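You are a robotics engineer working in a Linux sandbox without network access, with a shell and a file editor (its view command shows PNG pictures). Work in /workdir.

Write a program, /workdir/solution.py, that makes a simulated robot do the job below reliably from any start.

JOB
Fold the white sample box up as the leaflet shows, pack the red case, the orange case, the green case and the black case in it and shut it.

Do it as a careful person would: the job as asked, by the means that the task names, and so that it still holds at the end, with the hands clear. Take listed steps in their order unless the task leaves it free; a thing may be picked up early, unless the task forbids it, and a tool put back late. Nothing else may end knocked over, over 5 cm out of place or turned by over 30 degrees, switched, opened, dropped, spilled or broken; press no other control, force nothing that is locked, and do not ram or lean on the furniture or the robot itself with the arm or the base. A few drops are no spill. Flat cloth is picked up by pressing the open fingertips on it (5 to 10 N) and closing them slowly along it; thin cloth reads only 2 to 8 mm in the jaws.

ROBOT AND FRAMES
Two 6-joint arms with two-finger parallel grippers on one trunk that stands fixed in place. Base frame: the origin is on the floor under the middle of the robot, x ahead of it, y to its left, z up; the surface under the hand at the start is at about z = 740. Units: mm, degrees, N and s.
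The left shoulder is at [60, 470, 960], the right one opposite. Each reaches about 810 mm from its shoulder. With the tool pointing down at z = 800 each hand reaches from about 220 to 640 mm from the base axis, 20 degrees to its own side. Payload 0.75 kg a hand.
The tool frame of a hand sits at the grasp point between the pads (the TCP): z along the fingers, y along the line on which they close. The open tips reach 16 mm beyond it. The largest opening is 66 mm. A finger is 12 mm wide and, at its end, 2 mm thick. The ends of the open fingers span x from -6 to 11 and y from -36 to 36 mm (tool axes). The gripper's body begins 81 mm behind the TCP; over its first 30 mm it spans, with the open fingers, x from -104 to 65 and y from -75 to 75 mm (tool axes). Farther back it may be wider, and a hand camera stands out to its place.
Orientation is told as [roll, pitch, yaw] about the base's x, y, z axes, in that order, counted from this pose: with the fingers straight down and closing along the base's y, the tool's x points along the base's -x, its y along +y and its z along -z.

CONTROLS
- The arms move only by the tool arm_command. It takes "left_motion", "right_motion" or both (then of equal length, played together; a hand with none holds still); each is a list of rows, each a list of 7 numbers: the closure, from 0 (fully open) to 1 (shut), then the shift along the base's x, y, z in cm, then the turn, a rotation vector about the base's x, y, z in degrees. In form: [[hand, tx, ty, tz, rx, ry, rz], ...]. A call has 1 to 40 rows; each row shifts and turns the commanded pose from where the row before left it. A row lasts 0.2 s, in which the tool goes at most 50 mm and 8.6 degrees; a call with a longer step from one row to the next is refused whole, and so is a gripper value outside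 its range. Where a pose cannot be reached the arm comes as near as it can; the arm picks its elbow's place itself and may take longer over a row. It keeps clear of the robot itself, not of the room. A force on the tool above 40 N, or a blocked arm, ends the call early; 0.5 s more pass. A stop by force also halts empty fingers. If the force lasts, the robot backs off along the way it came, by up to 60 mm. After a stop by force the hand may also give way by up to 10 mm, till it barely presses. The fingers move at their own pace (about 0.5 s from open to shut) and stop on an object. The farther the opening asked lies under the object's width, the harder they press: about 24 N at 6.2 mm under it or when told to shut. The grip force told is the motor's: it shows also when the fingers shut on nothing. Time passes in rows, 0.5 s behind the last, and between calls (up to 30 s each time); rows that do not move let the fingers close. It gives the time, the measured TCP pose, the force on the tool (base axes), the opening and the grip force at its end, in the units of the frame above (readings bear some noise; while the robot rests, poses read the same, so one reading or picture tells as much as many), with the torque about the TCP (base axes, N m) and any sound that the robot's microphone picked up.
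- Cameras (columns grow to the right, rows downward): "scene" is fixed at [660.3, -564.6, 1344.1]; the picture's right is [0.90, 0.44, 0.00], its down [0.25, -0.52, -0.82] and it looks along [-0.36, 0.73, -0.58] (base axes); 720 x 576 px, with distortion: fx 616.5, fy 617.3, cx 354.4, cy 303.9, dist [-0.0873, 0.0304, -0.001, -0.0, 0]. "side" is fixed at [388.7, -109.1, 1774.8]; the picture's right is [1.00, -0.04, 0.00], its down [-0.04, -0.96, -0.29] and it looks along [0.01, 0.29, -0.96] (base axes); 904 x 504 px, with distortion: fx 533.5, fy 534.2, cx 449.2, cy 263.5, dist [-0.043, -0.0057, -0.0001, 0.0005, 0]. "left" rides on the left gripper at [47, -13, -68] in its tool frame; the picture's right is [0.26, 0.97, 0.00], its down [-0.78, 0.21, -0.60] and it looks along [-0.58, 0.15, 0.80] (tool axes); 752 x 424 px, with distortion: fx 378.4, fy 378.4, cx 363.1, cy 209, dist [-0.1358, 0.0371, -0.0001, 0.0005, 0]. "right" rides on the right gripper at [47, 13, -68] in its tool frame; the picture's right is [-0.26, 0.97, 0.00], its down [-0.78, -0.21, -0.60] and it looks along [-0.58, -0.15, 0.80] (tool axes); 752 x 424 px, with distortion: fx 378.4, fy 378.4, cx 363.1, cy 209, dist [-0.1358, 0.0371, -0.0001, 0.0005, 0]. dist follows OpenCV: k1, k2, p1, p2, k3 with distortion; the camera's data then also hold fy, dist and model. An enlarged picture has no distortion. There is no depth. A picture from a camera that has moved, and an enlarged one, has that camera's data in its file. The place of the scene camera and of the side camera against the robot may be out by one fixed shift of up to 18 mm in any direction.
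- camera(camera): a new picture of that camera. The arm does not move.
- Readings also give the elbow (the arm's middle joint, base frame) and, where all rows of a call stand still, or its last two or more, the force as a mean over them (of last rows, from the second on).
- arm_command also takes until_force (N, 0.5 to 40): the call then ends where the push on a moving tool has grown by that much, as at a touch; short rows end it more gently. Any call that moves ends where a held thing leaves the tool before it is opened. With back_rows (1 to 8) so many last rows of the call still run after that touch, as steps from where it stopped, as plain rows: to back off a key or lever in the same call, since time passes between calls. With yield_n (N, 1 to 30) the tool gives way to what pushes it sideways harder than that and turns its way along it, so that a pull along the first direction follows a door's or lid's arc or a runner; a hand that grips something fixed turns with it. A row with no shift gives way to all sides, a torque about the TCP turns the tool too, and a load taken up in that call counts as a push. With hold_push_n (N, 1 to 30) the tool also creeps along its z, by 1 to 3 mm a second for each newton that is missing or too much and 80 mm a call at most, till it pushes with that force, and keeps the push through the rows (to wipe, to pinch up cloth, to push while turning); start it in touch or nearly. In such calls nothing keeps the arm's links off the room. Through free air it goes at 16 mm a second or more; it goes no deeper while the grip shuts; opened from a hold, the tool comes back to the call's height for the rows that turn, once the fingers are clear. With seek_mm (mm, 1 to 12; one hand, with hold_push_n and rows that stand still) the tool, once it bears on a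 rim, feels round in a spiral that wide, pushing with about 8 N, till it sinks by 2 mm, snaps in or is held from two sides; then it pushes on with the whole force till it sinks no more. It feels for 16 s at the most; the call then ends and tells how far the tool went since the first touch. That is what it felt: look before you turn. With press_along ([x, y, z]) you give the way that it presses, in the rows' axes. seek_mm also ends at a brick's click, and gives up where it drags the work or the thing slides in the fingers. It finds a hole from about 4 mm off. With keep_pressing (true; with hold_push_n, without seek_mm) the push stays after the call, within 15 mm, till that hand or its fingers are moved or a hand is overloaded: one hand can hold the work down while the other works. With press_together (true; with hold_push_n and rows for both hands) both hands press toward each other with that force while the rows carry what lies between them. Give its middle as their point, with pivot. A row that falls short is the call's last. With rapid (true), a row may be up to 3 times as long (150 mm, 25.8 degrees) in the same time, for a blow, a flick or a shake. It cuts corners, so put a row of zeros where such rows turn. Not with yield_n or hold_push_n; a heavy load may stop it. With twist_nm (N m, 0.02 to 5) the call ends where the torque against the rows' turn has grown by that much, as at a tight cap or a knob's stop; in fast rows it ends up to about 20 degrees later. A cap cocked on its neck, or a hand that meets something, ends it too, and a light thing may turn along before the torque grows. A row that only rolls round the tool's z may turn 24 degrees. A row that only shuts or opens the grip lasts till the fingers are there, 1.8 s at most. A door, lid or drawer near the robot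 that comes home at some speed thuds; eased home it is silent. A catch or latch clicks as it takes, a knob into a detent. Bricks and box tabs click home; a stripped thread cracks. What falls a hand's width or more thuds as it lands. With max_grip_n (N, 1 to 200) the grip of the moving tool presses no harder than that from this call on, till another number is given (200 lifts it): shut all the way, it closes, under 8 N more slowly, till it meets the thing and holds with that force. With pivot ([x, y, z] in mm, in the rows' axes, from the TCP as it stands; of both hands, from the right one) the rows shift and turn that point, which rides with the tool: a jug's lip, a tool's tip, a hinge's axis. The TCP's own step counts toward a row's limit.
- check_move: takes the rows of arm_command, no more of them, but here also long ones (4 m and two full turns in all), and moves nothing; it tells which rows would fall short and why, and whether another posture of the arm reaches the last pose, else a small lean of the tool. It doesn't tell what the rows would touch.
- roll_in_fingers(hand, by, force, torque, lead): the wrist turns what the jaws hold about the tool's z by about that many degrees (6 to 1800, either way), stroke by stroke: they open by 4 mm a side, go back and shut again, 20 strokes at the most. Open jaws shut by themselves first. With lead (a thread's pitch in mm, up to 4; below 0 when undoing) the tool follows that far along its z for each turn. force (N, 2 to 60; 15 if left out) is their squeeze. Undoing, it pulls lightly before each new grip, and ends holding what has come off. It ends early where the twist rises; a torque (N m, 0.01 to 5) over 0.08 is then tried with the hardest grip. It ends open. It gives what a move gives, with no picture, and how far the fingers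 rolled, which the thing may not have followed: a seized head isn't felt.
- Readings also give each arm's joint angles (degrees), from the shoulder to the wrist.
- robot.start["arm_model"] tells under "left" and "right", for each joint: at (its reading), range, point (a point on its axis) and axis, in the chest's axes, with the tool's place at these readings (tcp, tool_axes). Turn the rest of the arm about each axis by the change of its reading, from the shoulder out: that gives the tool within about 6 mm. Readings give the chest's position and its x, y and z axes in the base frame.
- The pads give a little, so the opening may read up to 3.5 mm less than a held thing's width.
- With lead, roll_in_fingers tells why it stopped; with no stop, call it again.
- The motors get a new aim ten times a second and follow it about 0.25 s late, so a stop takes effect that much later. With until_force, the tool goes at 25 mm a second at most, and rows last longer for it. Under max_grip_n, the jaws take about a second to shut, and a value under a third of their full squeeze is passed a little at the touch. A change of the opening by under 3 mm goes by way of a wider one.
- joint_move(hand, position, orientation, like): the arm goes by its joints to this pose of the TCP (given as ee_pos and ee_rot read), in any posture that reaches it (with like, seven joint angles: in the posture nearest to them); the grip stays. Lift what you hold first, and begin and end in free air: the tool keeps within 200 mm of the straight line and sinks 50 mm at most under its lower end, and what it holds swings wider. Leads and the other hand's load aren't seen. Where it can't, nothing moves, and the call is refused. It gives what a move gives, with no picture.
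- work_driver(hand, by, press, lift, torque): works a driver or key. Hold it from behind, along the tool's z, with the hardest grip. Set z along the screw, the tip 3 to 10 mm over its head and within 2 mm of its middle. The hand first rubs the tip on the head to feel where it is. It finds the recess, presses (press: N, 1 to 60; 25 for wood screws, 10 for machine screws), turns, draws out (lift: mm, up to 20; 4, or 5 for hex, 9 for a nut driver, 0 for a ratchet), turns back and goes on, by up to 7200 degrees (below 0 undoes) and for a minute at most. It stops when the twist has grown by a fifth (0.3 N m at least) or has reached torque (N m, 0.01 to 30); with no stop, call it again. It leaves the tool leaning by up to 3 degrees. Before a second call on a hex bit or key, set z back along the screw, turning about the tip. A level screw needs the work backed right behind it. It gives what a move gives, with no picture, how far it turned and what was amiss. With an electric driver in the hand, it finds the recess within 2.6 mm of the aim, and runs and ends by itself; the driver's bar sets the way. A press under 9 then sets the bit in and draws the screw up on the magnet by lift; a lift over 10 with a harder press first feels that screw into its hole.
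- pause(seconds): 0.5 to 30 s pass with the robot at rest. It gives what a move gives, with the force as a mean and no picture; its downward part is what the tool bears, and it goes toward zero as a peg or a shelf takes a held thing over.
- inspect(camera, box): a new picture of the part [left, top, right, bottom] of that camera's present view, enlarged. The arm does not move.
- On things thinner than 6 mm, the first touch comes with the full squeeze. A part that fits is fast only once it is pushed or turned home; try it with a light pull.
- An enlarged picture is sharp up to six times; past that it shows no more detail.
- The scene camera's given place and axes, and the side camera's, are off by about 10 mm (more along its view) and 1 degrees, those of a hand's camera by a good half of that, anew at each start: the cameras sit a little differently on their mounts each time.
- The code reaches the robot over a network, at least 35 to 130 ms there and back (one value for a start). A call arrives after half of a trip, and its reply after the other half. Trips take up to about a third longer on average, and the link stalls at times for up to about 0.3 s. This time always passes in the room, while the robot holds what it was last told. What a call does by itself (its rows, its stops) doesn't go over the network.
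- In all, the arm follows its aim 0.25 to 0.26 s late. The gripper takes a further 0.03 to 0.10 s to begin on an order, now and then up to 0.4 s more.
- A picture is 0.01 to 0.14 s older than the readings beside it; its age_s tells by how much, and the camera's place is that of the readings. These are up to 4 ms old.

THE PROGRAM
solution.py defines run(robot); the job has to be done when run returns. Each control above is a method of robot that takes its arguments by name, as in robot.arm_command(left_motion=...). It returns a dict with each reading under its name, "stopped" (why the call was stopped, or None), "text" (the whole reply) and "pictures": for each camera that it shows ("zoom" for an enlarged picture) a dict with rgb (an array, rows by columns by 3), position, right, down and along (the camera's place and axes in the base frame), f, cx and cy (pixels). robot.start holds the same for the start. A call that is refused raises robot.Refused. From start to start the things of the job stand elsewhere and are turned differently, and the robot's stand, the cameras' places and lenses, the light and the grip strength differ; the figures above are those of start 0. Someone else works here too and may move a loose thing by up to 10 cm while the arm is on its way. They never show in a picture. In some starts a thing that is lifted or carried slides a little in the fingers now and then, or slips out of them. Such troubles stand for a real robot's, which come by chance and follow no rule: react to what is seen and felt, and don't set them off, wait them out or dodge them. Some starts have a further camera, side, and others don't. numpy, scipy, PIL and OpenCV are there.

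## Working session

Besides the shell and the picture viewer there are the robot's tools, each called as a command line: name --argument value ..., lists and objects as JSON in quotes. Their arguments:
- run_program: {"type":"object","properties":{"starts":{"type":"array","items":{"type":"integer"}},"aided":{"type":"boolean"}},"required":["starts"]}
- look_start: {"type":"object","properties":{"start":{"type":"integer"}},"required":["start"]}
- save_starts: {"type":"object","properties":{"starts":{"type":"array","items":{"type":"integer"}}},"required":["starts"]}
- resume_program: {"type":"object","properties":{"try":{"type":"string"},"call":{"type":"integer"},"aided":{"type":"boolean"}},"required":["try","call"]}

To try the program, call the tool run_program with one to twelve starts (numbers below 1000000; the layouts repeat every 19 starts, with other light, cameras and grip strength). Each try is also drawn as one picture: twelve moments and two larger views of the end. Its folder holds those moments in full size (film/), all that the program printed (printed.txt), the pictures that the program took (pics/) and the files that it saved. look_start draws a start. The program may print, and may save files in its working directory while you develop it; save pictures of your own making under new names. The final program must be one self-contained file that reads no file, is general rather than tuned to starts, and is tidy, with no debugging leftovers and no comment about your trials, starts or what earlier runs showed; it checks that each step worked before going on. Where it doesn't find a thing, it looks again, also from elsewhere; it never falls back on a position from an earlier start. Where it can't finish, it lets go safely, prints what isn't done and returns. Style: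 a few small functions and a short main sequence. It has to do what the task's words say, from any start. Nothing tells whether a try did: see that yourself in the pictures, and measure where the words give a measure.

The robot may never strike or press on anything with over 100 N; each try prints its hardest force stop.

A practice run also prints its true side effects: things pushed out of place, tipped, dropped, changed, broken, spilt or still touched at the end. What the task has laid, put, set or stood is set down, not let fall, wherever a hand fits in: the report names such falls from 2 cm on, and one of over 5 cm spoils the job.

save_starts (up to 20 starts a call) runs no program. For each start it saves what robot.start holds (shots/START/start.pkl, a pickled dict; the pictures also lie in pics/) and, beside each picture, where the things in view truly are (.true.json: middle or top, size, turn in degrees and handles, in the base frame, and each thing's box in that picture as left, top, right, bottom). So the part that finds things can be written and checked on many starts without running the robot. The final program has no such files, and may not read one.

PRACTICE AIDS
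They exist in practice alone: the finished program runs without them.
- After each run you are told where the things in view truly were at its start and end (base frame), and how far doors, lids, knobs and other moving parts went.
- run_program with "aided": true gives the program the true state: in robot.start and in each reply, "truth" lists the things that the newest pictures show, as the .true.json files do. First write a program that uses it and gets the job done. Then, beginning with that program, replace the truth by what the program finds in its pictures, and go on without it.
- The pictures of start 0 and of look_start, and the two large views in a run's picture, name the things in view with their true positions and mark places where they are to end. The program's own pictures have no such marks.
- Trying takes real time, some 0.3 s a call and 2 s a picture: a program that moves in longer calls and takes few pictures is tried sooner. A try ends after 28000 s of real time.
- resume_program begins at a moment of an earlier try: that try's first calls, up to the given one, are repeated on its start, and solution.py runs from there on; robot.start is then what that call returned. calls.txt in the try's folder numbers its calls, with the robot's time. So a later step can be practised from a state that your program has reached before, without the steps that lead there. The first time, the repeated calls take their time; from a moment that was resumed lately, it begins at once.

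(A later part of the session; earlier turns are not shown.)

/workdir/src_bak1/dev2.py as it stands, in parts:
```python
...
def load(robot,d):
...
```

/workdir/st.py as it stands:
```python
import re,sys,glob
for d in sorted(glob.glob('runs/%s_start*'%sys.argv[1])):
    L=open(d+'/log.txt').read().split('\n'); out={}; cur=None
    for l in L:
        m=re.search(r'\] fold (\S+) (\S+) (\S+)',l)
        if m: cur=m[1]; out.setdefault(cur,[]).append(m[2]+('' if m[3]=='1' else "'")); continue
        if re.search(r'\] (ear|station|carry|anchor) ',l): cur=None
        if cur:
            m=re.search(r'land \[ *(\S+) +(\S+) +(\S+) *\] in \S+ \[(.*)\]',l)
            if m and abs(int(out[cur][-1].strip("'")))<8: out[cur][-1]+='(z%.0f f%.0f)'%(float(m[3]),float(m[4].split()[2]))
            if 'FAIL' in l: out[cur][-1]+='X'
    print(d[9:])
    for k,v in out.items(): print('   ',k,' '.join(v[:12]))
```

```bash
cd /workdir; cat src/f_steps.py
```

```text
# ---------------------------------------------------------------- the tray
FINGER_PLACES = {'side+': (138, 0), 'side-': (-138, 0), 'front': (0, -168)}     # where fingers get at flat walls
FOLDS = {  # length of the flap, angle at which it should stay, angle to which it is bent for that
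    'side': (42.8, 78, 146), 'rim': (47.1, 12, 146), 'wing': (34.6, 85, 160), 'flap': (35.5, 47, 112)}
BIASES = (0, -1, .7, 0, -1.5, 1.3)          # rolls of the hand tried in turn for getting at a flat flap's edge


def outlooks(world):
    """Pictures of the table: from the fixed cameras with the arms out of the way, then from the hands."""
    for arm in world.arms.values():
        arm.park()
    yield from map(world.view, world.misses)
    for arm in world.arms.values():
        for x, y in ((420, 200), (420, 0), (560, 100)):
            world.aim(arm, np.array([x, y * arm.sign, TABLE]), 380)
            yield world.view(arm.side)
        arm.park()


def find_blank(world):
    first = [View(name, world.robot.start['pictures'][name]) for name in world.misses]
    for view in itertools.chain(first, outlooks(world)):
        for y in (150, -150):
            world.place(430, y, 0)
            if world.look(view, shift=260, spin=180):
                return
    raise Failed('the flat box was not found')


def outline(points):
    return cv2.convexHull(np.array(points, 'f4')[:, :2].copy())


def depth_in(hull, point):
    return cv2.pointPolygonTest(hull, (float(point[0]), float(point[1])), True)


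def crowding_of(world):
    """A measure of how far things at some points would be in the way of the box, or of fingers beside it, at a pose."""
    shape = outline(apply(np.linalg.inv(world.box()), world.corners()))
    fingers = np.array([place for name, place in FINGER_PLACES.items() if world.angle(name) < 60] + [(0, 0)])

    def crowding(pose, points):
        return sum(max(depth_in(shape, point) + 42, 65 - np.linalg.norm(point[:2] - fingers, axis=1).min(), 0)
                   for point in apply(np.linalg.inv(pose), np.reshape(points, (-1, 3))))

    return crowding


def case_places(world):
    return [case[:3, 3] for case in world.cases.values()]


def choose_station(world, arm):
    """A pose for folding, near the blank's own: well within the arm's reach, off the robot and clear of the cases."""
    def cost(pose):
        across, along, _ = apply(np.linalg.inv(box), pose[:3, 3])
        return max(across * np.sign(box[0, 0]), .3 * abs(across)) + .2 * abs(along) + 3 * max(380 - pose[0, 3], 0) + \
            .5 * crowding(pose, case_places(world)) + 1.5 * max(np.linalg.norm((pose[:3, 3] - arm.shoulder)[:2]) - 415, 0)

    box, crowding = world.box(), crowding_of(world)
    return min((frame(box[:3, :3], spot) for spot in level_grid((400, 230 * arm.sign), 110, box[2, 3], 10).reshape(-1, 3)), key=cost)


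def map_table(world, views):
    """Note the table's hue, taken from round the blank, and the spots where there is room for a case."""
    grid = level_grid(WORKSPACE, 300, TABLE, 5.)
    bare = np.zeros(grid.shape[:2], 'u1')
    cv2.fillConvexPoly(bare, ((outline(world.corners())[:, 0] - grid[0, 0, :2]) / 5)[:, ::-1].round().astype('i4'), 1)
    rim = cv2.dilate(bare, disc(13)) > bare
    hues = np.array([np.where(view.clear(pixels)[..., None], hue(sample(cv2.blur(view.picture['rgb'], (3, 3)), pixels)), 9)
                     for view in views for pixels in [world.pixels(view, grid)]])
    world.table_hue = np.median(hues[:, rim][hues[:, rim, 0] < 9], 0)
    bare |= (np.linalg.norm(hues - world.table_hue, axis=-1) < .06).any(0)
    bare |= np.any([np.linalg.norm(grid - place, axis=-1) < 45 for place in case_places(world) + [Z]], 0)
    bare = cv2.erode(cv2.morphologyEx(bare, cv2.MORPH_CLOSE, disc(9)), disc(15))
    world.room = grid[::4, ::4][bare[::4, ::4] > 0]


def survey(world):
    """Find the box, the cases and the free table, and choose a place for folding."""
    find_blank(world)
    world.right.park()
    world.calibrate(world.left)
    world.left.park()
    views = list(map(world.view, world.misses))
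    for view in views:
        world.look(view, shift=27, spin=6)
        note_cases(world, view)
    map_table(world, views)
    world.station = choose_station(world, world.left)
    log('station', world.station[:2, 3], {c: p[:2, 3] for c, p in world.cases.items()}, world.table_hue * 100, len(world.room))  #D


def attempt(move, arm, *details):
    """Make a move on the box; if the arm is stopped, let go and rise."""
    try:
        return move(arm, *details)
    except Failed as failure:
        log('FAIL', failure)  #D
        arm.retreat()


def handiest(arm, poses_for, box):
    """The slack that a move on the box leaves the joints, and the stance that suits it better."""
    def merit(stance):
        poses = poses_for(box, stance)
        return min(5, *map(arm.slack, poses)) - .001 * abs(arm.joints_for(poses[0])[5]), stance

    return max(map(merit, (1, -1)))


def rolling(name, box, stance):
    """Poses that a hand passes through in a stroke."""
    return [jaws(flat_hinge(box, name), stance, INNER, -22, 0, roll, 40)[0] for roll in (0, 30, 40, 45, 50)]


def drag(arm, start, end):
    """Slide the empty box over the table with the fingertips pressed on its bottom."""
    def at(point, z, push=0., pull=0.):
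        pose, width, force = jaws(frame(turn(Z * heading(start - arm.shoulder)), point), 1, MIDDLE, 0, z, 0, 30, push)
        return pose, width, force + pull * unit(end - start)

    perform(arm, [(0, [at(start, 70)]), (100, [at(start, 9)]), (50, [at(start, 1), at(start, HALF, 13)]),
                  (80, [at(start + (end - start) * share, HALF, 13, 5) for share in (.1, 1)] + [at(end, HALF, 13)]),
                  (100, [at(end, 4), at(end, 70)])])


def slide(arm, start, end, walls, hold=.5):
    """Pinch one of these side walls, which sets it upright, and slide the box to another pose."""
    grips = [hand_pose((np.sign(PANELS[wall][1][0]) * 88, 5, 22), (0, -sin(tilt), -cos(tilt)), X * stance)
             for tilt in (0, 10, -10, 20, -20, 30, -30) for wall in walls for stance in (1, -1)]
    stages = [advance(start, gap(start, end) * share) for share in (0, .5, 1)]
    grip = max(grips, key=lambda grip: min(6, *(arm.slack(pose @ grip) for pose in stages)) -
               .1 * max(np.ptp([arm.joints_for(pose @ grip)[5] for pose in stages]) - 150, 0))
    arm.swing(shifted(start @ grip, Z * 45), 32)
    arm.follow([start @ grip])
    arm.follow([start @ grip], 0)
    arm.follow([pose @ grip for pose in stages[1:]], speed=110, free=False)
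    arm.wait(hold)
    arm.follow([arm.tip], 26, free=False)
    arm.follow([shifted(arm.tip, Z * 60)], free=False)


def bring(world, arm, goal, spin=12, near=28):
    """Bring the box to a pose unless it is near it. While it is flat, it is only shifted."""
    for slack in (1, 1.3, 1.6):
        box, walls = world.box(), [wall for wall in ('side+', 'side-') if world.angle(wall) > 65]
        end = frame((goal if walls else box)[:3, :3], np.r_[goal[:2, 3], box[2, 3]])
        there = np.linalg.norm(gap(box, end)[:2]) < near * slack and abs(gap(box, end)[5]) < spin * slack
        make_room(world, box if there else end)
        if there:
            return
        log('bring', gap(box, end))  #D
        if walls:
            attempt(slide, arm, box, end, walls)
        else:
            attempt(drag, arm, box[:3, 3], end[:3, 3])
        world.place(*end[:2, 3], heading(end[:, 0]))
        world.doubt(4, *walls)
        world.track(arm)


def flat_hinge(box, name):
    return hinge(panel_frames(box, np.zeros(len(NAMES) - 1)), name)


def bring_for(world, arm, poses_for):
    """Bring the box to its station, turned just so far that the wrist suits a move. Gives the stance for the move."""
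    def cost(pose):
        return abs(gap(world.station, pose)[5]) + 16 * pose[0, 1] - 20 * handiest(arm, poses_for, pose)[0]

    goal = min((world.station @ frame(turn(Z * spin)) for spin in range(-48, 49, 6)), key=cost)
    bring(world, arm, goal, *((16, 28) if handiest(arm, poses_for, world.box())[0] > 0 else (4, 14)))
    return handiest(arm, poses_for, world.box())[1]


def angles_of(name):
    """Guesses at where a flap stays after it was worked on. A side wall's last stroke may bend its ears out."""
    ears = [child for child in NAMES if PANELS[child][0] == name and 'ear' in child]
    return [{name: angle, **dict.fromkeys(ears, out)} for out in ((0, -14, -28) if ears else (0,))
            for angle in range(72 if out else -36 if 'ear' in name else -6, 108, 3)]


def fold(world, name):
    """Work a flap over, stroke by stroke, until it stays up."""
    arm, (length, wanted, peak) = world.left, FOLDS[name.strip('+-')]
    for count in range(18):
        rest = world.angle(name) + .86 * world.angle('inner') * (name == 'rim')
        if rest > wanted * (1 - .03 * max(count - 5, 0)):
            return
        stance = bring_for(world, arm, functools.partial(rolling, name))
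        place = hinge(world.frames(), name)
        log('fold', name, '%.0f' % rest, stance)  #D
        if rest > 58 and peak > 146:
            attempt(sweep, arm, place, stance, length, rest, peak, 10)
        else:
            hold = 10 if 'side' in name and rest > 20 else .5
            attempt(stroke, arm, place, stance, length, rest, min(peak, 146), hold, BIASES[count % len(BIASES)])
        world.track(arm, angles_of(name))
    raise Failed(f'the {name} fold does not stay up')


def sweep_ear(world, arm, name, *details):
    def poses_for(box, stance):
        return [point[0] for point in ear_path(box, name, *details, stance)[3][1][:16:5]]

    stance = bring_for(world, arm, poses_for)
    log('ear', name, details[1:])  #D
    attempt(perform, arm, ear_path(world.box(), name, *details, stance))
    world.doubt(6, PANELS[name][0])
    world.track(arm, angles_of(name), 36, 25)


def fold_ear(world, name):
    """Sweep an ear in, and then past its place so that it stays square to its wall."""
    far = False
    for count in range(7):
        if far and world.angle(name) > 77 - 2 * count:
            return
        far = world.angle(name) > 48
        start, goal = (55, 155 if 'back' in name else 149) if far else (world.angle(name) - 3, 126)
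        sweep_ear(world, world.left, name, EAR_SWEEPS[int(far)], start, goal)
    raise Failed(f'the {name} does not stay in')


def square_side(world, name):
    """Hold a side wall upright for a while, since folding its ears has leaned it out."""
    attempt(slide, world.left, world.box(), world.box(), [name], 10)
    world.expect(name, 84, 4)
    world.track(world.left)


FRONT_MOVES = {  # path, hand, leans of the hand with the best first, and usual details of the path
    'pin': (pin_path, 'left', (15, 5), (76,)), 'raise': (raise_path, 'right', (30, 35, 40), (0, 15)),
    'roll': (roll_path, 'right', (30, 35, 40), (55, 85)), 'press': (press_path, 'left', (8, 14), ()),
    'tuck': (tuck_path, 'right', (45, 50, 55), ())}


def front_way(world, box, move):
    """How easy the best way of making a move on the front wall is, its stance and its lean."""
    path, side, leans, details = FRONT_MOVES[move]
    arm, rated = world.arms[side], []
    for (rank, lean), stance in itertools.product(enumerate(leans), (1, -1)):
        poses = [point[0] for point in path(flat_hinge(box, 'front'), stance, lean, *details)]
        inward = poses[-1][:3, 0] @ box[:3, 0] * arm.sign < 0
        rated.append((min(arm.ease(poses[1:-1:2] + poses[-1:]), 4) - .1 * rank - 1.5 * (not inward), stance, lean))
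    return max(rated)


def front_station(world):
    """A pose near the box's own, clear of the cases, at which one hand reaches the front wall and the other the bottom."""
    def cost(pose):
        move = gap(box, pose)
        return .15 * np.linalg.norm(move[:2]) + .2 * abs(move[5]) + .15 * pose[1, 3] + \
            .2 * sum(crowding(advance(box, move * share), case_places(world)) for share in (.35, .7, 1))

    box, crowding = world.box(), crowding_of(world)
    poses = [frame(turn(Z * yaw), spot) for yaw in (15, 25, 35, 45) for spot in level_grid((400, 140, 0), 100, box[2, 3], 20).reshape(-1, 3)
             if spot[0] > 330 and np.linalg.norm(spot - world.right.shoulder) < 790]
    for pose in sorted(poses, key=cost):
        if all(front_way(world, pose, move)[0] > 2 for move in ('roll', 'raise', 'pin')):
            return pose
    raise Failed('there is no place where both hands reach the box')


def front_angles(world):
    """Angles of the front wall and of the inner wall against the table."""
    return world.angle('front'), sum(map(world.angle, ('front', 'rim', 'inner')))


def front_path(world, move):
    """The path of a move as a function of its details, for the box's pose at that time."""
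    _, stance, lean = front_way(world, world.box(), move)
    log(move, _, stance, lean, np.array(front_angles(world)))  #D
    return lambda *details: FRONT_MOVES[move][0](flat_hinge(world.box(), 'front'), stance, lean, *details)


def pin(arm, world, inside):
    """Hold the box's bottom down."""
    path = front_path(world, 'pin')(inside)
    perform(arm, [(0, path[:1]), (100, path[1:2]), (50, path[2:])])
    where(world, arm, 'pin')  #D
    return path


def approach(arm, world, move, *more):
    """Look at the front wall from the start of a move and go in; gives the rest of its path."""
    path_for = front_path(world, move)
    perform(arm, [(0, path_for(*front_angles(world), *more)[:1])])
    world.loosen(3, 1.5)
    world.look(world.view(arm.side), widest=20)
    CHEAT(world)  #D
    path = path_for(*front_angles(world), *more)
    perform(arm, [(100, path[:2])])
    arm.settle(path[1][0], 2, 2)
    return path[2:]


def raise_front(arm, world):
    path = approach(arm, world, 'raise')
    perform(arm, [(45, path[:-3])])
    arm.wait(8)
    perform(arm, [(70, path[-3:])])


def roll(arm, world):
    *path, loosen, rise, pinch, draw = approach(arm, world, 'roll')
    perform(arm, [(35, path)])
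    SNAP(arm, 'pr')  #D
    for _ in range(3):
        if arm.clicks or arm.width > 13:
            break
        perform(arm, [(60, [loosen, rise]), (40, [pinch]), (30, [draw])])
        SNAP(arm, 'ps')  #D
    arm.wait(3)
    arm.follow([arm.tip], 40, 50, free=False)
    arm.retreat()


def press_home(arm, world):
    path = front_path(world, 'press')()
    perform(arm, [(0, path[:1]), (100, path[1:2])])
    arm.settle(path[1][0], 1.5, 2)
    perform(arm, [(30, path[2:])])
    SNAP(arm, 'pp')  #D
    perform(arm, [(60, path[2::-1])])


def calibrate_both(world):
    for arm in world.arms.values():
        if arm not in world.calibrated:
            arm.partner.park()
            world.calibrate(arm)


LOCKED = {'front': 89.4, 'rim': 80, 'inner': 99}
SPRUNG = [{'front': front, 'rim': rim, 'inner': inner}
          for rim, inner in ((15, 0), (38, 0), (62, 0), (56, 36), (55, 62)) for front in range(0, 72, 3)]
BEFORE_WALL = [(x, -80, 44) for x in range(-60, 61, 5)]


def latched(world):
    return any(arm.clicks for arm in world.arms.values())


def check_front(world):
    """Tells whether the front wall stands; if it has sprung back, notes how far."""
    for name in NAMES[1:5]:
        world.expect(name, 86, 5)
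    if not latched(world):
        world.track(world.left, SPRUNG + [LOCKED] * 3)
        if world.card_at(world.left, BEFORE_WALL, 240) > .5:
            if world.angle('front') > 72:
                world.track(world.left, SPRUNG)
            return False
    for name, angle in (LOCKED | dict.fromkeys(NAMES[1:5], 89)).items():
        world.expect(name, angle, 1.5)
    world.track(world.left)
    return True


def lock_front(world):
    """Raise the front wall and roll the inner wall down over the ears until its tabs click home."""
    left, right = world.left, world.right
    world.station = front_station(world)
    log('station', world.station[:2, 3], heading(world.station[:, 0]))  #D
    presses, standing = 0, world.angle('front') > 80
    for _ in range(8):
        if latched(world) or presses > 2 and standing:
            log('LOCKED', presses, latched(world))  #D
            return
        bring(world, left, world.station, 7, 14)
        calibrate_both(world)
        right.park()
        if standing:
            attempt(press_home, left, world)
            presses += 1
        else:
            move, inside = (raise_front, 48) if world.angle('front') < 38 else (roll, 76)
            pinned = attempt(pin, left, world, inside)
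            if pinned:
                attempt(move, right, world)
                attempt(perform, left, [(50, pinned[2:3]), (100, pinned[1::-1])])
            right.park()
        standing = check_front(world)
        SNAP(left, 'pz')  #D
    raise Failed('the front wall does not lock')
```

```bash
cd /workdir; cat src/g_pack.py src/h_lid.py; cat mock.py | head -150
```

```text
# ---------------------------------------------------------------- packing
SLOTS = [(-34, -24), (34, -24), (-34, 32), (34, 32)]        # places of the cases on the box's bottom
SHORT_OF = frame(origin=(25, 0, -70))                       # from a hold to the pose for a close look
BACK_OUT = frame(origin=(0, 0, -45))
RELEASE = 53.                                               # opening that frees a case and fits between the walls


def hold_on_case(tilt, yaw):
    """Fingertip pose on a case's sides, in the case's frame."""
    ahead = turn(Z * yaw) @ X
    return hand_pose(ahead * 7 * np.tan(np.radians(tilt)) + Z * (3 + 5 * abs(sin(tilt))),
                     ahead * sin(tilt) - Z * cos(tilt), np.cross(Z, ahead))


HOLDS = [hold_on_case(tilt, yaw + skew) for tilt, skew in
         sorted(itertools.product(range(-40, 51, 5), (0, 12, -12, 24, -24)),
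                key=lambda way: abs(way[0]) + 2.5 * abs(way[1]) + 40 * (way[0] < -10))
         for yaw in (0, 90, 180, 270)]


def obstacles(world, colour):
    """Points on whatever of the box stands up, and on the other cases."""
    square = np.array([(1, 1), (1, -1), (-1, -1), (-1, 1)]) * CASE[0] / 2
    shapes = [(pose, corners) for pose, (*_, corners) in zip(world.frames(), PANELS.values())] + \
        [(shifted(case, Z * CASE[1]), square) for name, case in world.cases.items() if name != colour]
    points = np.concatenate([apply(pose, np.array(points_along([*corners, corners[0]], 7))[:, :3] * [1, 1, 0])
                             for pose, corners in shapes])
    return points[points[:, 2] > TABLE + 9]


def fits(arm, tip, width, points):
    """Whether the hand reaches this pose from above and keeps off these points."""
    above = [shifted(tip @ back, Z * 25) for back in (BACK_OUT, SHORT_OF)] if width == OPEN else [shifted(tip, Z * 70)]
    way = [tip, *above]
    if min(map(arm.slack, way)) < 1 or min(map(beam_gap, way)) < 5:
        return False
    x, y, z = apply(np.linalg.inv(tip), np.concatenate([points, points - Z * 20, points - Z * 40])).T
    outside = [z, x - np.interp(-z, [0, 60, 97], [5, 17, 65]), -x - np.interp(-z, [0, 60, 97], [5, 28, 104]),
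               abs(y) - np.interp(-z, [0, 97], [width / 2 + 1, width / 2 + 46])]
    return np.max(outside, 0).min() > 1.5


def spots_for(world, colour, suits):
    """Poses on the free table that suit a case, those first that both the carrying hand and the left one reach well."""
    box, case = outline(world.corners()), world.cases[colour][:3, 3]
    others = [pose[:3, 3] for name, pose in world.cases.items() if name != colour]
    spots = [spot for spot in world.room if spot[0] > 320 and abs(spot[1]) < 170 and depth_in(box, spot) < -45
             and all(np.linalg.norm(spot - other) > 85 for other in others) and suits(spot)]
    carrier = min(world.arms.values(), key=lambda arm: np.linalg.norm(case - arm.shoulder))
    spots.sort(key=lambda spot: np.linalg.norm([max(np.linalg.norm(spot - arm.shoulder) - 600, 0) for arm in (world.left, carrier)]) +
               .1 * np.linalg.norm(spot - case))
    return [frame(turn(Z * heading(spot - world.left.shoulder)), spot) for spot in spots[:40]]


def carries(world, colour, places):
    """Ways of carrying a case to these places, the best first: a hand, its hold, and the case's pose there.
    Only the left hand reaches into the box, and nearly upright."""
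    case, points = world.cases[colour], obstacles(world, colour)
    arms = sorted(world.arms.values(), key=lambda arm: np.linalg.norm(case[:3, 3] - arm.shoulder))
    holds = {arm: list(itertools.islice((hold for hold in HOLDS if fits(arm, case @ hold, OPEN, points)), 40)) for arm in arms}
    for some, place in itertools.product((slice(6), slice(6, None)), places):
        ways = [(world.left, hold) for hold in holds[world.left][:14] if -hold[2, 2] > cos(27)] if in_box(world, place) else \
            [(arm, hold) for arm in arms for hold in holds[arm][some]]
        for arm, hold in ways:
            targets = [place @ frame(turn(Z * yaw)) for yaw in (0, 90, 180, 270)]
            targets.sort(key=lambda target: abs(arm.joints_for(target @ hold)[5]))
            yield from itertools.islice(((arm, hold, target) for target in targets if fits(arm, target @ hold, RELEASE, points)), 1)


def take(arm, world, colour, hold):
    """Look closely at a case from just short of it and grip it. Tells whether it is held."""
    case = world.cases.pop(colour)
    arm.swing(case @ hold @ SHORT_OF, OPEN)
    found = cases_in(world, world.view(arm.side), case[:3, 3], 90, case[2, 3] + CASE[1])
    seen = next((pose for pose in found.values() if np.linalg.norm((pose - case)[:2, 3]) < 30), found.get(colour))
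    log('close look', colour, None if seen is None else gap(case, seen))  #D
    if seen is None:
        return False
    shift, spin = (seen - case)[:3, 3] * [1, 1, 0], wrap(4 * gap(case, seen)[5]) / 4
    case = frame(turn(Z * spin) @ case[:3, :3], case[:3, 3] + shift)
    if np.linalg.norm(shift) > 20 or abs(spin) > 12:
        world.cases[colour] = case
        return False
    arm.go(case @ hold @ frame(origin=-Z * 30), within=2)
    arm.follow([case @ hold], speed=60)
    arm.settle(case @ hold, 2, 1)
    log('  at', gap(case @ hold, arm.tip))  #D
    if np.linalg.norm(gap(case @ hold, arm.tip)[:3]) > 8:
        return False
    arm.follow([case @ hold], 52, free=False)
    arm.follow([case @ hold], 37, free=False)
    log('  grip', arm.width, arm.squeeze)  #D
    return holding(arm)


def holding(arm):
    return 41 < arm.width < 62 and arm.squeeze > 8


def put(arm, pose):
    """Carry a case low over the walls and set it down. Tells whether it stayed in the hand till then."""
    arm.swing(shifted(pose, Z * 55), clear=TABLE + 66)
    if not holding(arm):
        return False
    arm.follow([shifted(pose, Z * 22)])
    arm.settle(shifted(pose, Z * 22), 1.5, 2)
    arm.follow([shifted(pose, -Z)], speed=50, free=False)
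    log('  put', arm.width, arm.squeeze, gap(pose, arm.tip)[:3])  #D
    kept = holding(arm)
    arm.follow([shifted(pose, -Z)], max(RELEASE, arm.width + 6), free=False)
    arm.follow([shifted(pose, Z * 70)], free=False)
    return kept


def deliver(arm, pose):
    """Set the held case down at a pose, or back where it was if the arm is stopped twice. Tells whether it got there."""
    origin = arm.tip
    with contextlib.suppress(Failed):
        arm.follow([origin @ BACK_OUT], free=False)
    for goal in (pose, pose, origin):
        with contextlib.suppress(Failed):
            return put(arm, goal) and goal is pose


def in_box(world, case):
    return (abs(apply(np.linalg.inv(world.box()), case[:3, 3])[:2]) < (80, 62)).all()


def note_cases(world, view, *where):
    for colour, case in cases_in(world, view, *where).items():
        world.cases = {name: pose for name, pose in world.cases.items() if np.linalg.norm((pose - case)[:2, 3]) > 35}
        world.cases[colour] = shifted(case, Z * 2 * HALF * in_box(world, case))


def seek(world, colour):
    """Look for a case in and round the box, and then all over the table."""
    world.right.park()
    world.track(world.left)
    world.aim(world.left, world.state[:3], 260)
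    note_cases(world, world.view('left'), world.state[:3], 240)
    views = outlooks(world)
    while colour not in world.cases:
        view = next(views, None)
        if view is None:
            raise Failed(f'the {colour} case was not found')
        note_cases(world, view)


def move_case(world, colour, placed, places):
    """Carry a case until it is seen to be placed. After a miss, another way of carrying it is tried."""
    misses = 0
    for _ in range(9):
        if colour not in world.cases:
            seek(world, colour)
        if placed(world.cases[colour]):
            return
        ways = list(itertools.islice(carries(world, colour, places()), max(2 * misses - 1, 1)))
        if not ways:
            raise Failed(f'no hand can take the {colour} case')
        arm, hold, target = ways[-1]
        log('carry', colour, arm.side, world.cases[colour][:2, 3], 'tilt %.0f' % np.degrees(np.arccos(-hold[2, 2])), target[:2, 3])  #D
        arm.partner.park()
        if arm not in world.calibrated:
            world.calibrate(arm)
        if not (attempt(take, arm, world, colour, hold) and deliver(arm, target @ hold)):
            arm.retreat()
            misses += 1
        elif not placed(target):
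            world.cases[colour] = target
    raise Failed(f'the {colour} case could not be carried')


def make_room(world, goal):
    """Set aside the cases that lie in the box's way to a pose."""
    def jam(point):
        return max(crowding(advance(box, gap(box, goal) * share), point) for share in (.25, .5, .75, 1))

    box, crowding = world.box(), crowding_of(world)
    for colour in [colour for colour, case in world.cases.items() if jam(case[:3, 3]) > 10]:
        with contextlib.suppress(Failed):
            move_case(world, colour, lambda case: jam(case[:3, 3]) <= 10, lambda: spots_for(
                world, colour, lambda spot: not jam(spot) and np.linalg.norm(spot - goal[:3, 3]) > 220))


def pack_case(world, colour):
    """Set a case on the freest place in the box, by way of the table if the left hand does not reach it."""
    def places():
        slots = [world.box() @ frame(origin=(*slot, HALF)) for slot in SLOTS]
        slot = max(slots, key=lambda slot: min(50, *np.linalg.norm(case_places(world) - slot[:3, 3], axis=1)))
        far = np.linalg.norm(world.cases[colour][:3, 3] - world.left.shoulder)
        return [slot] + spots_for(world, colour, lambda spot: np.linalg.norm(spot - world.left.shoulder) < far - 25)

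    move_case(world, colour, functools.partial(in_box, world), places)


# ---------------------------------------------------------------- the lid
LID_STATION = frame(turn(Z * 4), (436, 60, TABLE + HALF))       # both hands reach the box well here
LID_WAY = [  # angles of the back wall and of the lid, the fingertip's place along the lid, the hand's lean, its opening
    (34, 0, 165, 42, 6), (23, 0, 140, 45, 6), (27, 0, 106, 47, 6), (44, 0, 104, 50, 6), (64, 4, 95, 48, 6),
    (80, 10, 80, 45, 10), (88, 22, 64, 42, 40), (90, 35, 56, 38, 66), (90, 52, 54, 35, 66),
    (90, 68, 53, 32, 60), (90, 73, 53, 30, 60), (90, 78, 53, 28, 60), (90, 90, 53, 23, 60.5)]
RAISED = [{'back': back, 'lid': lid} for lid in (0, 15, 35, 52) for back in range(0, 91, 3)]
ABOVE_LID = TABLE + 200
OVER_LID = [(x, -62, 62) for x in range(-70, 83, 4)] + [(83, y, 62) for y in range(-62, 101, 4)]


def lid_frame(box, back, lid):
    angles = [{'back': back, 'lid': lid}.get(name, 0) for name in NAMES[1:]]
    return panel_frames(box, angles)[NAMES.index('lid')]


def anchor_path(box):
    """Shut fingers come down on a packed case, so that the tray cannot tip."""
    return [(box @ hand_pose((38, -9, z), (.18, .58, -1), Y), 0, -push * Z) for z, push in ((95, 0), (34, 0), (18, 0), (19, 12))]


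def lift_path(box):
    """Poses of a hand that holds a wing and raises the lid by it."""
    grip = hand_pose((-82.5, 185, 14), (0, -sin(47), -cos(47)), X)
    return [lid_frame(box, .92 * angle, .08 * angle) @ grip for angle in np.linspace(0, 81, 10)]


def lift_lid(arm, box):
    """While the other hand holds the tray down, pinch a wing and bend the back wall up."""
    helper, anchor, path = arm.partner, anchor_path(box), lift_path(box)
    perform(helper, [(0, anchor[:1]), (100, anchor[1:2])])
    helper.settle(anchor[1][0], 2, 1)
    perform(helper, [(50, anchor[2:])])
    where(W, helper, 'anchor')  #D
    arm.swing(shifted(path[0], Z * 50), 40)
    arm.go(path[0], speed=80, within=2)
    arm.follow(path[:1], 0, free=False)
    arm.follow(path[1:], speed=70, free=False)
    SNAP(arm, 'lift')  #D
    arm.wait(10)
    arm.follow(path[:4:-1], speed=90, free=False)
    arm.follow(path[5:6], 36, free=False)
    arm.follow([path[5] @ frame(origin=-Z * 80)], free=False)
    perform(helper, [(60, anchor[2:0:-1]), (100, anchor[:1])])
    SNAP(arm, 'rest')  #D


def shut_path(arm, box):
    """One fingertip gets behind the raised lid and leads it over and down; the other ends up backing the back wall."""
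    def at(stance, back, lid, reach, lean, width):
        point = ray(back, 43.1) + ray(back + lid, reach) + ray(back + lid - 90, 2)
        return jaws(flat_hinge(box, 'back') @ frame(origin=X * -12), stance, INNER, *point, -lean, width)

    return max(([at(stance, *way) for way in LID_WAY] for stance in (1, -1)), key=lambda path: arm.ease([p[0] for p in path]))


def shut(arm, world):
    """The left hand brings the lid down while the right one holds the box and then tucks the flap in."""
    helper, tuck, lid = arm.partner, front_path(world, 'tuck')(), shut_path(arm, world.box())
    perform(helper, [(0, tuck[:1]), (80, tuck[1:3])])
    arm.swing(*lid[0][:2])
    perform(arm, [(90, lid[1:6])])
    SNAP(arm, 'o5')  #D
    perform(arm, [(60, lid[6:10])])
    arm.settle(lid[9][0], 1.5, 2)
    SNAP(arm, 'over')  #D
    perform(helper, [(100, tuck[3:6])])
    helper.settle(tuck[5][0], 2, 2)
    SNAP(helper, 't5')  #D
    perform(helper, [(30, tuck[6:9])])
    for k in (8, 9, 10):
        perform(helper, [(30, [tuck[k]])])
        helper.settle(tuck[k][0], 2, 2)
        perform(arm, [(30, [lid[k + 1]])])
        arm.settle(lid[k + 1][0], 1.5, 1)
        SNAP(helper, 't%d' % k)  #D
    perform(helper, [(60, tuck[11:])])
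    SNAP(arm, 'tucked')  #D
    home, width, _ = lid[-1]
    perform(arm, [(25, [lid[-1], (shifted(home, -Z * 2), width, -12 * Z)])])
    SNAP(arm, 'home')  #D
    arm.wait(12)
    perform(arm, [(25, [lid[-1], (shifted(home, Z * 8 + home[:3, 2] * -6), OPEN, 0 * Z)]),
                  (100, [(home @ frame(origin=-Z * 150), OPEN, 0 * Z)])])
    SNAP(arm, 'up')  #D


def close_lid(world):
    """Raise the lid and shut it, until nothing of it is seen to stand above the box."""
    left, right = world.left, world.right
    for _ in range(3):
        if world.angle('back') < 20:
            bring(world, left, LID_STATION, 5, 12)
            left.clear = right.clear = ABOVE_LID
            attempt(lift_lid, left, world.box())
            world.expect('back', 35, 5)
            world.track(left, RAISED)
        else:
            bring(world, left, LID_STATION, 15, 45)
        if world.angle('back') >= 20:
            attempt(shut, left, world)
            right.retreat()
            right.park()
            if world.card_at(left, OVER_LID, 330, .6) < .06:
                SNAP(left, 'end')  #D
                return
            world.track(left, RAISED)
    raise Failed('the lid does not stay shut')


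def move_to_lid_station(world):
    world.cases, world.station = {}, LID_STATION
    world.right.park()
    bring(world, world.left, world.station)


# ---------------------------------------------------------------- the job
def sides_in_turn(world):
    """The side walls, first the one that the hand gets at with less turning of the box."""
    return sorted(('side+', 'side-'), key=lambda name: -handiest(world.left, functools.partial(rolling, name), world.station)[0])


def steps(world):
    """The job's steps in their order: what each does, its function and its details."""
    yield 'find the box and the cases', survey
    yield from ((f'raise the wall {name}', fold, name) for name in sides_in_turn(world))
    yield from ((f'fold in the {name}', fold_ear, name) for name in ('front ear+', 'back ear+', 'back ear-', 'front ear-'))
    yield 'break the crease of the inner wall', fold, 'rim'
    yield from ((f'square the wall {name}', square_side, name) for name in ('side+', 'side-'))
    yield 'lock the front wall', lock_front
    yield from ((f'pack the {colour} case', pack_case, colour) for colour in COLOURS)
    yield 'bring the box to where the lid is shut', move_to_lid_station
    yield from ((f'raise the lid\'s {name}', fold, name) for name in ('wing+', 'wing-', 'flap'))
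    yield 'shut the lid', close_lid


def clear_hands(world):
    for arm in world.arms.values():
        with contextlib.suppress(Failed, world.robot.Refused):
            arm.retreat()
            arm.park()


def achieve(world, step, *details):
    """Do a step, beginning it anew twice if it fails. Gives what went wrong, if it never worked."""
    for count in range(3):
        try:
            if count and world.station is not None:
                world.track(world.left, shift=60, spin=25)
            return step(world, *details)
        except (Failed, world.robot.Refused) as failure:
            log('STEP FAILED', failure)  #D
            trouble = str(failure)
            clear_hands(world)
    return trouble


def run(robot):
    world = World(robot)
    WORLD(world)  #D
    for purpose, *step in steps(world):
        trouble = achieve(world, *step)
        if trouble:
            print(f'Not done: could not {purpose} ({trouble}), so the later steps are left undone too.')
            return
    clear_hands(world)
    print('The box is folded, packed and shut.')


"""Kinematic dry run of solution.py, to catch Python errors: python3 mock.py START"""
import sys,os,pickle,copy,numpy as np,cv2
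n=int(sys.argv[1]); S=pickle.load(open('/workdir/shots/%d/start.pkl'%n,'rb')); os.makedirs('/tmp/mock%d'%n,exist_ok=True); os.chdir('/tmp/mock%d'%n)
G={}; exec(compile(open('/workdir/solution.py').read(),'solution.py','exec'),G)
import json
class M:
    class Refused(Exception): pass
    def __init__(s):
        s.start=copy.copy(S); s.st={k:v for k,v in S.items() if k!='pictures'}; s.t=0; s.T={}
        s.truth=json.load(open('/workdir/shots/%d/pics/000_scene.true.json'%n))['things']; s.start['truth']=s.truth
        if len(sys.argv)>2:
            d=pickle.load(open('/workdir/runs/'+sys.argv[2],'rb'))
            for k in('left','right'): s.set(k,d['arms'][k]['aim'])
            s.start.update(s.st)
        for k in('left','right'):
            r,p,y=s.st[k+'_ee_rot']; t=G['turn']; s.T[k]=G['frame'](t(G['Z']*y)@t(G['Y']*p)@t(G['X']*r)@G['DOWN'],s.st[k+'_ee_pos'])
    def set(s,k,T):
        from scipy.spatial.transform import Rotation as R
        s.T[k]=T; s.st[k+'_ee_pos']=list(T[:3,3]); s.st[k+'_ee_rot']=list(R.from_matrix(T[:3,:3]@G['DOWN'].T).as_euler('xyz',degrees=True))
    def rep(s,**k): return dict(s.st,clock=s.t,stopped=None,text='chest axes\n',pictures={},truth=s.truth)|k
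    def arm_command(s,**kw):
        for k in('left','right'):
            rows=kw.get(k+'_motion')
            if rows:
                assert 1<=len(rows)<=40; T=s.T[k]
                for r in rows:
                    assert 0<=r[0]<=1 and np.linalg.norm(r[1:4])<=5 and np.linalg.norm(r[4:])<=8.6 and np.isfinite(r).all(),r
                    T=G['advance'](T,np.r_[np.array(r[1:4])*10,r[4:]])
                s.set(k,T); s.st[k+'_gripper_width']=min(66*(1-rows[-1][0])+3,66); s.st[k+'_gripper_force']=10.; m=len(rows)
        s.t+=.2*m+.6; return s.rep()
    def joint_move(s,hand,position,orientation,like):
        r,p,y=orientation; t=G['turn']; s.set(hand,G['frame'](t(G['Z']*y)@t(G['Y']*p)@t(G['X']*r)@G['DOWN'],position)); return s.rep()
    def pause(s,seconds): s.t+=seconds; return s.rep()
    def camera(s,camera): return s.rep(pictures={camera:S['pictures'].get(camera,S['pictures']['scene'])})
    def inspect(s,camera,box): return s.rep(pictures={'zoom':S['pictures']['scene']})
W=G['World']; look0=W.look; cases0=G['cases_in']; cnt={}
def look(s,view,guesses=({},),shift=0,spin=0,widest=14):
    if shift>200: return look0(s,view,guesses,shift,spin,widest)
    g=guesses[0]
    if view.name!='left' or s.fresh:
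        if 'front' in g: g=dict(front=52,rim=20,inner=0) if s.angle('front')<38 else dict(front=89,rim=80,inner=99)
        elif 'back' in g: g=dict(back=38,lid=0)
        elif g: k=list(g)[0]; a=s.angle(k); g={k:(69 if a<60 else 85) if 'ear' in k else min([x for x in (25,37,67,86,95) if x>a]+[95])}
    else: g={}
    for a,b in g.items(): s.expect(a,b,2)
    return True
W.fresh=False; G['CHEAT']=lambda w:0; card0=W.card_at; W.card_at=lambda s,a,p,*k:card0(s,a,p,*k)*0+(len(p)<30 and s.angle('front')<80); ph=G['press_home']; G['press_home']=lambda a,w:(ph(a,w),setattr(a,'clicks',1)); G['STRIP']=lambda *a:0; G['RECORD']=lambda *a:0
W.look=look; W.track=G['_track']; TR={}
def cases(w,view,centre=None,reach=560,top=0):
    if not TR: TR.update(cases0(w,G['View']('scene',S['pictures']['scene']))|cases0(w,G['View']('side',S['pictures']['side'])))
    return dict(TR)
G['cases_in']=cases; put0=G['put']; take0=G['take']; CUR=[]
def take(arm,w,c,hold): CUR[:]=c,hold; return take0(arm,w,c,hold)
def put(arm,pose): TR[CUR[0]]=pose@np.linalg.inv(CUR[1]); return put0(arm,pose)
G['take'],G['put']=take,put; G['holding']=lambda a:True; G['RIM_STRIP']=None; G['snap']=lambda *a:0; G['DEBUG']=lambda *a:0
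G['run'](M()); L=open('log.txt').read().split('\n'); import re; print('\n'.join(l[:300] for l in L if re.search(os.environ.get('G','ERR|FAIL|END|carry'),l)))
```

```bash
cd /workdir; nproc; for d in $(ls -d runs/06[5-9]_* runs/07*); do f=$(ls -tr $d/dbg 2>/dev/null| head -1); [ -n "$f" ] && echo $d $(stat -c %y $d/dbg/$f | cut -c12-19) $(stat -c %y $d/log.txt | cut -c12-19) $(tail -1 $d/log.txt | cut -c1-60); done
```

```text
2
runs/066_start10 02:43:20 02:57:13 [270 524s] ERR File "solution.py", line 1365, in fold_tray
runs/066_start13 02:44:02 03:01:53 [359 637s] ERR File "solution.py", line 1365, in fold_tray
runs/066_start2 02:43:57 02:58:28 [305 584s] ERR File "solution.py", line 1365, in fold_tray
runs/066_start26 02:43:58 02:53:40 [180 354s] ERR File "solution.py", line 276, in follow
runs/066_start30 02:43:24 03:02:28 [352 630s] ERR File "solution.py", line 1365, in fold_tray
runs/066_start33 02:43:23 02:59:16 [308 589s] ERR File "solution.py", line 1365, in fold_tray
runs/066_start37 02:43:26 03:03:19 [382 668s] ERR File "solution.py", line 1365, in fold_tray
runs/066_start4 02:44:00 02:59:22 [312 571s] ERR File "solution.py", line 1365, in fold_tray
runs/066_start40 02:44:46 03:10:57 [583 992s] END
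runs/066_start42 02:44:49 02:57:57 [277 516s] ERR File "solution.py", line 1501, in pack_case
runs/066_start44 02:44:43 03:15:55 [688 1201s] END
runs/066_start56 02:44:49 03:09:10 [523 908s] END
runs/069_start13 03:39:40 04:02:11 [447 777s] ERR File "solution.py", line 288, in follow
runs/069_start2 03:40:21 03:53:23 [248 504s] ERR ~~~~~~~~^^^^^^^^^^^^^^^^^^^^^^^^^^^^^^^^^
runs/069_start23 03:39:44 04:01:55 [444 718s] ERR File "solution.py", line 1426, in fold_tray
runs/069_start29 03:40:18 04:00:04 [379 706s] ERR File "solution.py", line 1426, in fold_tray
runs/069_start33 03:40:18 03:49:01 [174 356s] ERR File "solution.py", line 1423, in fold_tray
runs/069_start42 03:40:51 04:09:20 [570 1090s] END
runs/069_start51 03:40:19 03:48:47 [172 351s] ERR File "solution.py", line 1423, in fold_tray
runs/069_start68 03:40:50 03:55:29 [276 556s] ERR ~~~~~~~~^^^^^^^^^^^^^^^^^^^^^^^^^^^^^^^^^
runs/069_start7 03:39:42 04:02:22 [449 750s] ERR File "solution.py", line 1426, in fold_tray
runs/069_start75 03:39:42 03:54:50 [267 552s] ERR ~~~~~~~~^^^^^^^^^^^^^^^^^^^^^^^^^^^^^^^^^
runs/070_start40 04:21:00 04:43:43 [502 844s] ERR File "solution.py", line 1618, in run p
runs/070_start42 04:21:01 04:56:04 [798 1431s] ERR File "solution.py", line 1605, in close_li
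runs/070_start45 04:21:01 04:56:38 [822 1440s] ERR File "solution.py", line 1605, in close_li
runs/070_start48 04:20:31 04:55:18 [772 1480s] ERR File "solution.py", line 1605, in close_li
runs/070_start49 04:20:31 04:56:56 [835 1408s] ERR File "solution.py", line 1605, in close_li
runs/070_start51 04:20:57 04:55:08 [755 1440s] END
runs/070_start52 04:20:30 04:45:10 [505 884s] ERR File "solution.py", line 1360, in fold_tray
runs/070_start56 04:20:29 04:43:33 [460 799s] ERR File "solution.py", line 1360, in fold_tray
runs/071_start58 05:33:52 06:33:18 [1249 1883s] END
runs/071_start59 05:33:51 06:47:31 [1338 2006s] END
runs/071_start61 05:33:09 07:02:10 [1557 2574s] END
runs/071_start64 05:33:10 07:02:14 [1547 2447s] END
runs/071_start66 05:32:34 06:06:27 [441 859s] END
runs/071_start67 05:32:36 06:02:16 [366 744s] END
runs/071_start68 05:33:11 07:02:16 [1535 2746s] END
runs/071_start69 05:33:08 07:01:21 [1579 2425s] END
runs/071_start70 05:33:47 06:37:52 [1133 2126s] END
runs/071_start71 05:33:52 06:33:11 [1037 1803s] END
runs/071_start72 05:32:35 07:10:32 [1665 3139s] END
runs/071_start75 05:32:35 07:19:09 [1773 2919s] END
```

```bash
cd /workdir; python3 -c "
import pickle
S=pickle.load(open('shots/0/start.pkl','rb'))
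m=S['arm_model']['left']
print(m if not isinstance(m,dict) else {k:v for k,v in m.items()})
"; python3 st.py 071 | tail -40
```

```text
{'at': [24.95, 6.44, 0.0, 98.55, -0.06, 75.75, 24.85], 'range': [[-175.0, 175.0], [-104.0, 70.0], [0.0, 0.0], [2.0, 178.0], [-175.0, 175.0], [-105.0, 126.0], [-175.0, 175.0]], 'point': [[60.0, 470.0, -48.0], [60.0, 470.0, 0.0], [60.0, 470.0, 0.0], [144.1, 430.8, 291.4], [319.3, 349.3, 239.7], [406.9, 308.6, 213.8], [405.7, 309.3, 109.1]], 'axis': [[0.0, 0.0, -1.0], [0.4219, 0.9066, 0.0], [0.0, 0.0, 0.0], [0.4219, 0.9066, 0.0], [-0.8758, 0.4075, 0.2587], [0.4222, 0.9065, 0.001], [0.0113, -0.0064, 0.9999]], 'slides': [False, False, False, False, False, False, False], 'tcp': [404.7, 309.9, 14.1], 'tool_axes': [[-0.9999, 0.0012, 0.0105], [0.0013, 1.0, 0.0064], [-0.0105, 0.0064, -0.9999]]}
    rim 0'(z-1 f14)
start68
    side- 0'(z1 f21) 1'(z2 f22) 1'(z1 f19) 27' 60'
    side+ 0(z1 f19) 19 35
    rim 0'(z0 f15) 12'
    wing+ 0(z-0 f18) 3(z0 f17) 35 83
    wing- 0'(z2 f20) -0'(z2 f23) -1'(z0 f16) -1'(z1 f16) -0'(z2 f22) -0'(z1 f12) 0'(z1 f20) -0'(z2 f18) -0'(z0 f16) -1'(z1 f14) 0'(z2 f23) 1'(z1 f18)
    flap 0(z-0 f15) -1(z1 f19) -1(z0 f14) -2(z1 f19) -2(z2 f26) -2(z0 f15) -2(z1 f18) -2(z2 f21) 0(z1 f18) -0(z1 f21) 0(z3 f22) -2(z1 f19)
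start69
    side+ 0(z4 f30) 0(z2 f28) 0(z1 f22) 8 39
    side- 0'(z1 f18) 25' 43'
    rim -0(z-1 f16)
    wing+ 0(z1 f18) 19 55 80
    wing- 0'(z2 f24) -0'(z3 f24) -0'(z1 f17) -0'(z2 f26) -0'(z3 f24) 1'(z1 f16) 0'(z2 f22) 5'(z2 f18) 35'
    flap 0(z2 f21) -1(z2 f22) -1(z1 f18) -1(z2 f19) 34XXXXXXX
start70
    side- 0'(z2 f23) 2'(z3 f25) 20' 50'
    side+ 0(z2 f23) 26 60
    rim 0'(z1 f19)
    wing+ 0(z3 f19) 17 55 84
    wing- 0'(z2 f20) -1'(z3 f26) 14' 55'
    flap 0(z2 f22) 2(z3 f24) -2(z2 f20) -3(z2 f22) -0(z4 f30) 0(z2 f19) 3(z2 f18) 37XXXXXXXXXXXXXXXX
start71
    side- 0'(z2 f23) 1'(z3 f27) 1'(z1 f22) 2'(z1 f22) 1'(z3 f14) 1'(z2 f13) 1'(z1 f19) 1'(z2 f27) 1'(z2 f21) 1'(z2 f24) 13'X 36'X
    side+ -0(z0 f20) 15X 14 43
    rim 0'(z0 f16) 9'
start72
    side+ 0'(z2 f24) 27' 56'
    side- 0(z1 f19) 29 62
    rim 0(z2 f20)
    wing+ 0(z1 f17) 14 57 81
    wing- 0'(z3 f23) -0'(z3 f27) -0'(z1 f17) -1'(z1 f17) -0'(z3 f28) -1'(z1 f18) 1'(z1 f18) -0'(z3 f23) -1'(z1 f18) -0'(z1 f20) -0'(z3 f28) -0'(z1 f18)
    flap 0(z1 f19) -1(z2 f22) -1(z0 f14) -1(z0 f19) -1(z3 f24) -1(z0 f16) -1(z1 f21) -1(z2 f23) -1(z1 f17) -1(z2 f22) -1(z4 f23) -1(z2 f20)
start75
    side- 0'(z0 f18) 6'(z-0 f16)X 29' 63'
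    side+ 0(z0 f17) 26 59
    rim 0'(z-0 f16)
    wing+ 0(z-1 f16) 3(z-0 f17) 34 83
    wing- 0'(z0 f19) -0'(z1 f20) -1'(z-0 f17) -1'(z-0 f20) -1'(z2 f25) -1'(z-1 f19) -0'(z0 f18) 0'(z1 f19) 0'(z-0 f18) 0'(z-0 f18) 0'(z1 f21) 0'(z-1 f18)
    flap 0(z-1 f14) -1(z0 f19) 0(z-1 f16) -0(z-0 f18) 30XXXX
```

```bash
cd /workdir; for s in 72 75; do grep -E "fold wing|  land|  held|  part|fold flap" runs/071_start$s/log.txt | sed -n '/fold wing+/,$p' | head -48 | cut -c1-110; echo; done
```

```text
[433 823s] fold wing+ 0 1
[436 829s]   land [ -0.5 -25.8   1.2] in 26.4 [-8.  4. 17.]
[437 830s]   held inside 25.8 w 60.9 sq 6
[438 838s]   part 69 [  1.  -26.9   2.1] w 44.7/50.8 sq 0
[442 841s] fold wing+ 14 1
[445 847s]   land [  0.6 -28.    1.2] in 27.1 [10. -4. 19.]
[446 848s]   held inside 28.0 w 62.3 sq 8
[447 856s]   part 98 [  1.2 -29.    2.4] w 34.7/41.5 sq 0
[451 861s] fold wing+ 57 1
[454 867s]   land [  0.9 -32.8   1.2] in 31.6 [ 6. -4. 17.]
[455 869s]   held inside 29.7 w 50.8 sq 2
[457 878s]   part 144 [  0.6 -30.5   2.8] w 14.9/17.9 sq 0
[461 883s] fold wing+ 81 1
[470 911s] fold wing- 0 -1
[473 917s]   land [  0.2 -25.4   2.6] in 26.4 [ 2. -3. 23.]
[474 918s]   held inside 22.5 w 57.6 sq 6
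[475 925s]   part 65 [  3.4 -18.8   2.1] w 39.5/49.3 sq 0
[479 928s] fold wing- -0 -1
[482 934s]   land [ -0.5 -24.3   2.7] in 26.4 [ 4. -4. 27.]
[483 935s]   held inside 20.4 w 55.5 sq 4
[484 943s]   part 62 [  4.6 -15.    0.7] w 37.4/48.2 sq 0
[488 946s] fold wing- -0 -1
[491 952s]   land [  0.1 -26.    0.8] in 26.4 [ 5. -5. 17.]
[492 953s]   held inside 25.4 w 60.5 sq 5
[493 961s]   part 68 [  3.6 -21.8   2.3] w 44.6/50.7 sq 0
[497 964s] fold wing- -1 -1
[500 970s]   land [  0.5 -25.6   1.3] in 26.4 [ 3. -4. 17.]
[501 971s]   held inside 23.0 w 58.1 sq 4
[502 978s]   part 65 [  4.5 -18.8   1.6] w 43.2/49.5 sq 0
[506 982s] fold wing- -0 -1
[509 987s]   land [ -0.5 -25.3   3. ] in 26.4 [ 5. -3. 28.]
[510 989s]   held inside 20.4 w 54.5 sq 3
[511 996s]   part 62 [  5.6 -14.5   0. ] w 36.7/48.2 sq 0
[515 1000s] fold wing- -1 -1
[518 1005s]   land [  1.5 -24.    0.9] in 26.4 [-0.  0. 18.]
[519 1006s]   held inside 23.2 w 58.3 sq 7
[520 1014s]   part 66 [  3.9 -19.    2.2] w 42.0/49.6 sq 0
[533 1028s] fold wing- 1 -1
[536 1033s]   land [  1.5 -26.6   1.4] in 26.4 [ 5. -2. 18.]
[537 1034s]   held inside 24.6 w 59.7 sq 6
[538 1042s]   part 67 [  3.4 -20.9   2.2] w 43.6/50.3 sq 0
[542 1045s] fold wing- -0 -1
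[545 1051s]   land [ -1.  -24.3   2.7] in 26.4 [ 4. -4. 23.]
[546 1052s]   held inside 20.4 w 54.2 sq 4
[547 1060s]   part 62 [  3.5 -14.7   0.6] w 39.7/48.2 sq 0
[551 1063s] fold wing- -1 -1
[554 1069s]   land [  0.5 -25.5   0.8] in 26.4 [ 4. -2. 18.]
[555 1070s]   held inside 24.6 w 59.7 sq 7

[409 759s] fold wing+ 0 1
[412 765s]   land [ -1.3 -25.9  -0.6] in 26.4 [11. -6. 16.]
[413 766s]   held inside 24.6 w 59.7 sq 5
[414 773s]   part 67 [ -0.6 -24.7   2.2] w 40.2/50.3 sq 0
[418 777s] fold wing+ 3 1
[421 782s]   land [ -1.3 -25.8  -0.3] in 26.4 [ 7. -3. 17.]
[422 784s]   held inside 23.4 w 58.5 sq 9
[423 791s]   part 66 [ -1.  -22.2   2.9] w 42.3/49.7 sq 5
[427 794s] fold wing+ 34 1
[430 800s]   land [ -1.6 -32.3  -0.9] in 31.5 [ 8. -3. 16.]
[431 801s]   held inside 30.2 w 60.1 sq 5
[433 811s]   part 144 [ -1.6 -28.5   3.2] w 14.2/18.1 sq 0
[437 816s] fold wing+ 83 1
[446 844s] fold wing- 0 -1
[449 851s]   land [  2.  -25.6   0.1] in 26.4 [ 5. -4. 19.]
[450 852s]   held inside 27.8 w 62.9 sq 6
[451 860s]   part 71 [  3.7 -23.    2. ] w 45.1/51.7 sq 0
[455 864s] fold wing- -0 -1
[458 870s]   land [  0.9 -25.    1. ] in 26.4 [ 6. -4. 20.]
[459 871s]   held inside 21.4 w 56.5 sq 4
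[460 878s]   part 63 [  4.  -15.8   1.2] w 38.7/48.7 sq 0
[464 881s] fold wing- -1 -1
[467 887s]   land [  0.1 -25.9  -0.1] in 26.4 [ 6. -5. 17.]
[468 888s]   held inside 23.2 w 58.3 sq 9
[469 896s]   part 66 [  3.5 -19.    2. ] w 44.1/49.6 sq 0
[473 899s] fold wing- -1 -1
[476 905s]   land [  2.1 -25.2  -0.2] in 26.4 [ 6. -5. 20.]
[477 906s]   held inside 28.3 w 63.4 sq 7
[478 914s]   part 72 [  3.7 -23.7   1.9] w 44.6/51.9 sq 0
[482 917s] fold wing- -1 -1
[485 923s]   land [  2.1 -24.6   1.5] in 26.4 [ 4. -1. 25.]
[486 924s]   held inside 20.4 w 55.5 sq 3
[487 932s]   part 62 [  3.6 -14.9  -0. ] w 42.1/48.2 sq 0
[491 935s] fold wing- -1 -1
[494 941s]   land [  0.7 -25.2  -0.6] in 26.4 [ 1. -3. 19.]
[495 942s]   held inside 23.2 w 58.3 sq 9
[496 950s]   part 66 [  2.6 -18.7   2.2] w 39.4/49.6 sq 0
[500 953s] fold wing- -0 -1
[503 958s]   land [  0.9 -25.3   0. ] in 26.4 [ 2. -0. 18.]
[504 959s]   held inside 27.2 w 62.3 sq 5
[505 966s]   part 70 [  3.  -22.3   1.9] w 40.9/51.5 sq 0
[509 970s] fold wing- 0 -1
[512 976s]   land [  0.  -26.2   1. ] in 26.4 [ 2.  0. 19.]
[513 977s]   held inside 20.6 w 55.7 sq 7
[514 984s]   part 63 [  4.1 -14.6   0.8] w 38.5/48.3 sq 0
[527 998s] fold wing- 0 -1
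[530 1003s]   land [  1.7 -25.3  -0.1] in 26.4 [ 5. -5. 18.]
[531 1004s]   held inside 22.9 w 58.0 sq 7
```

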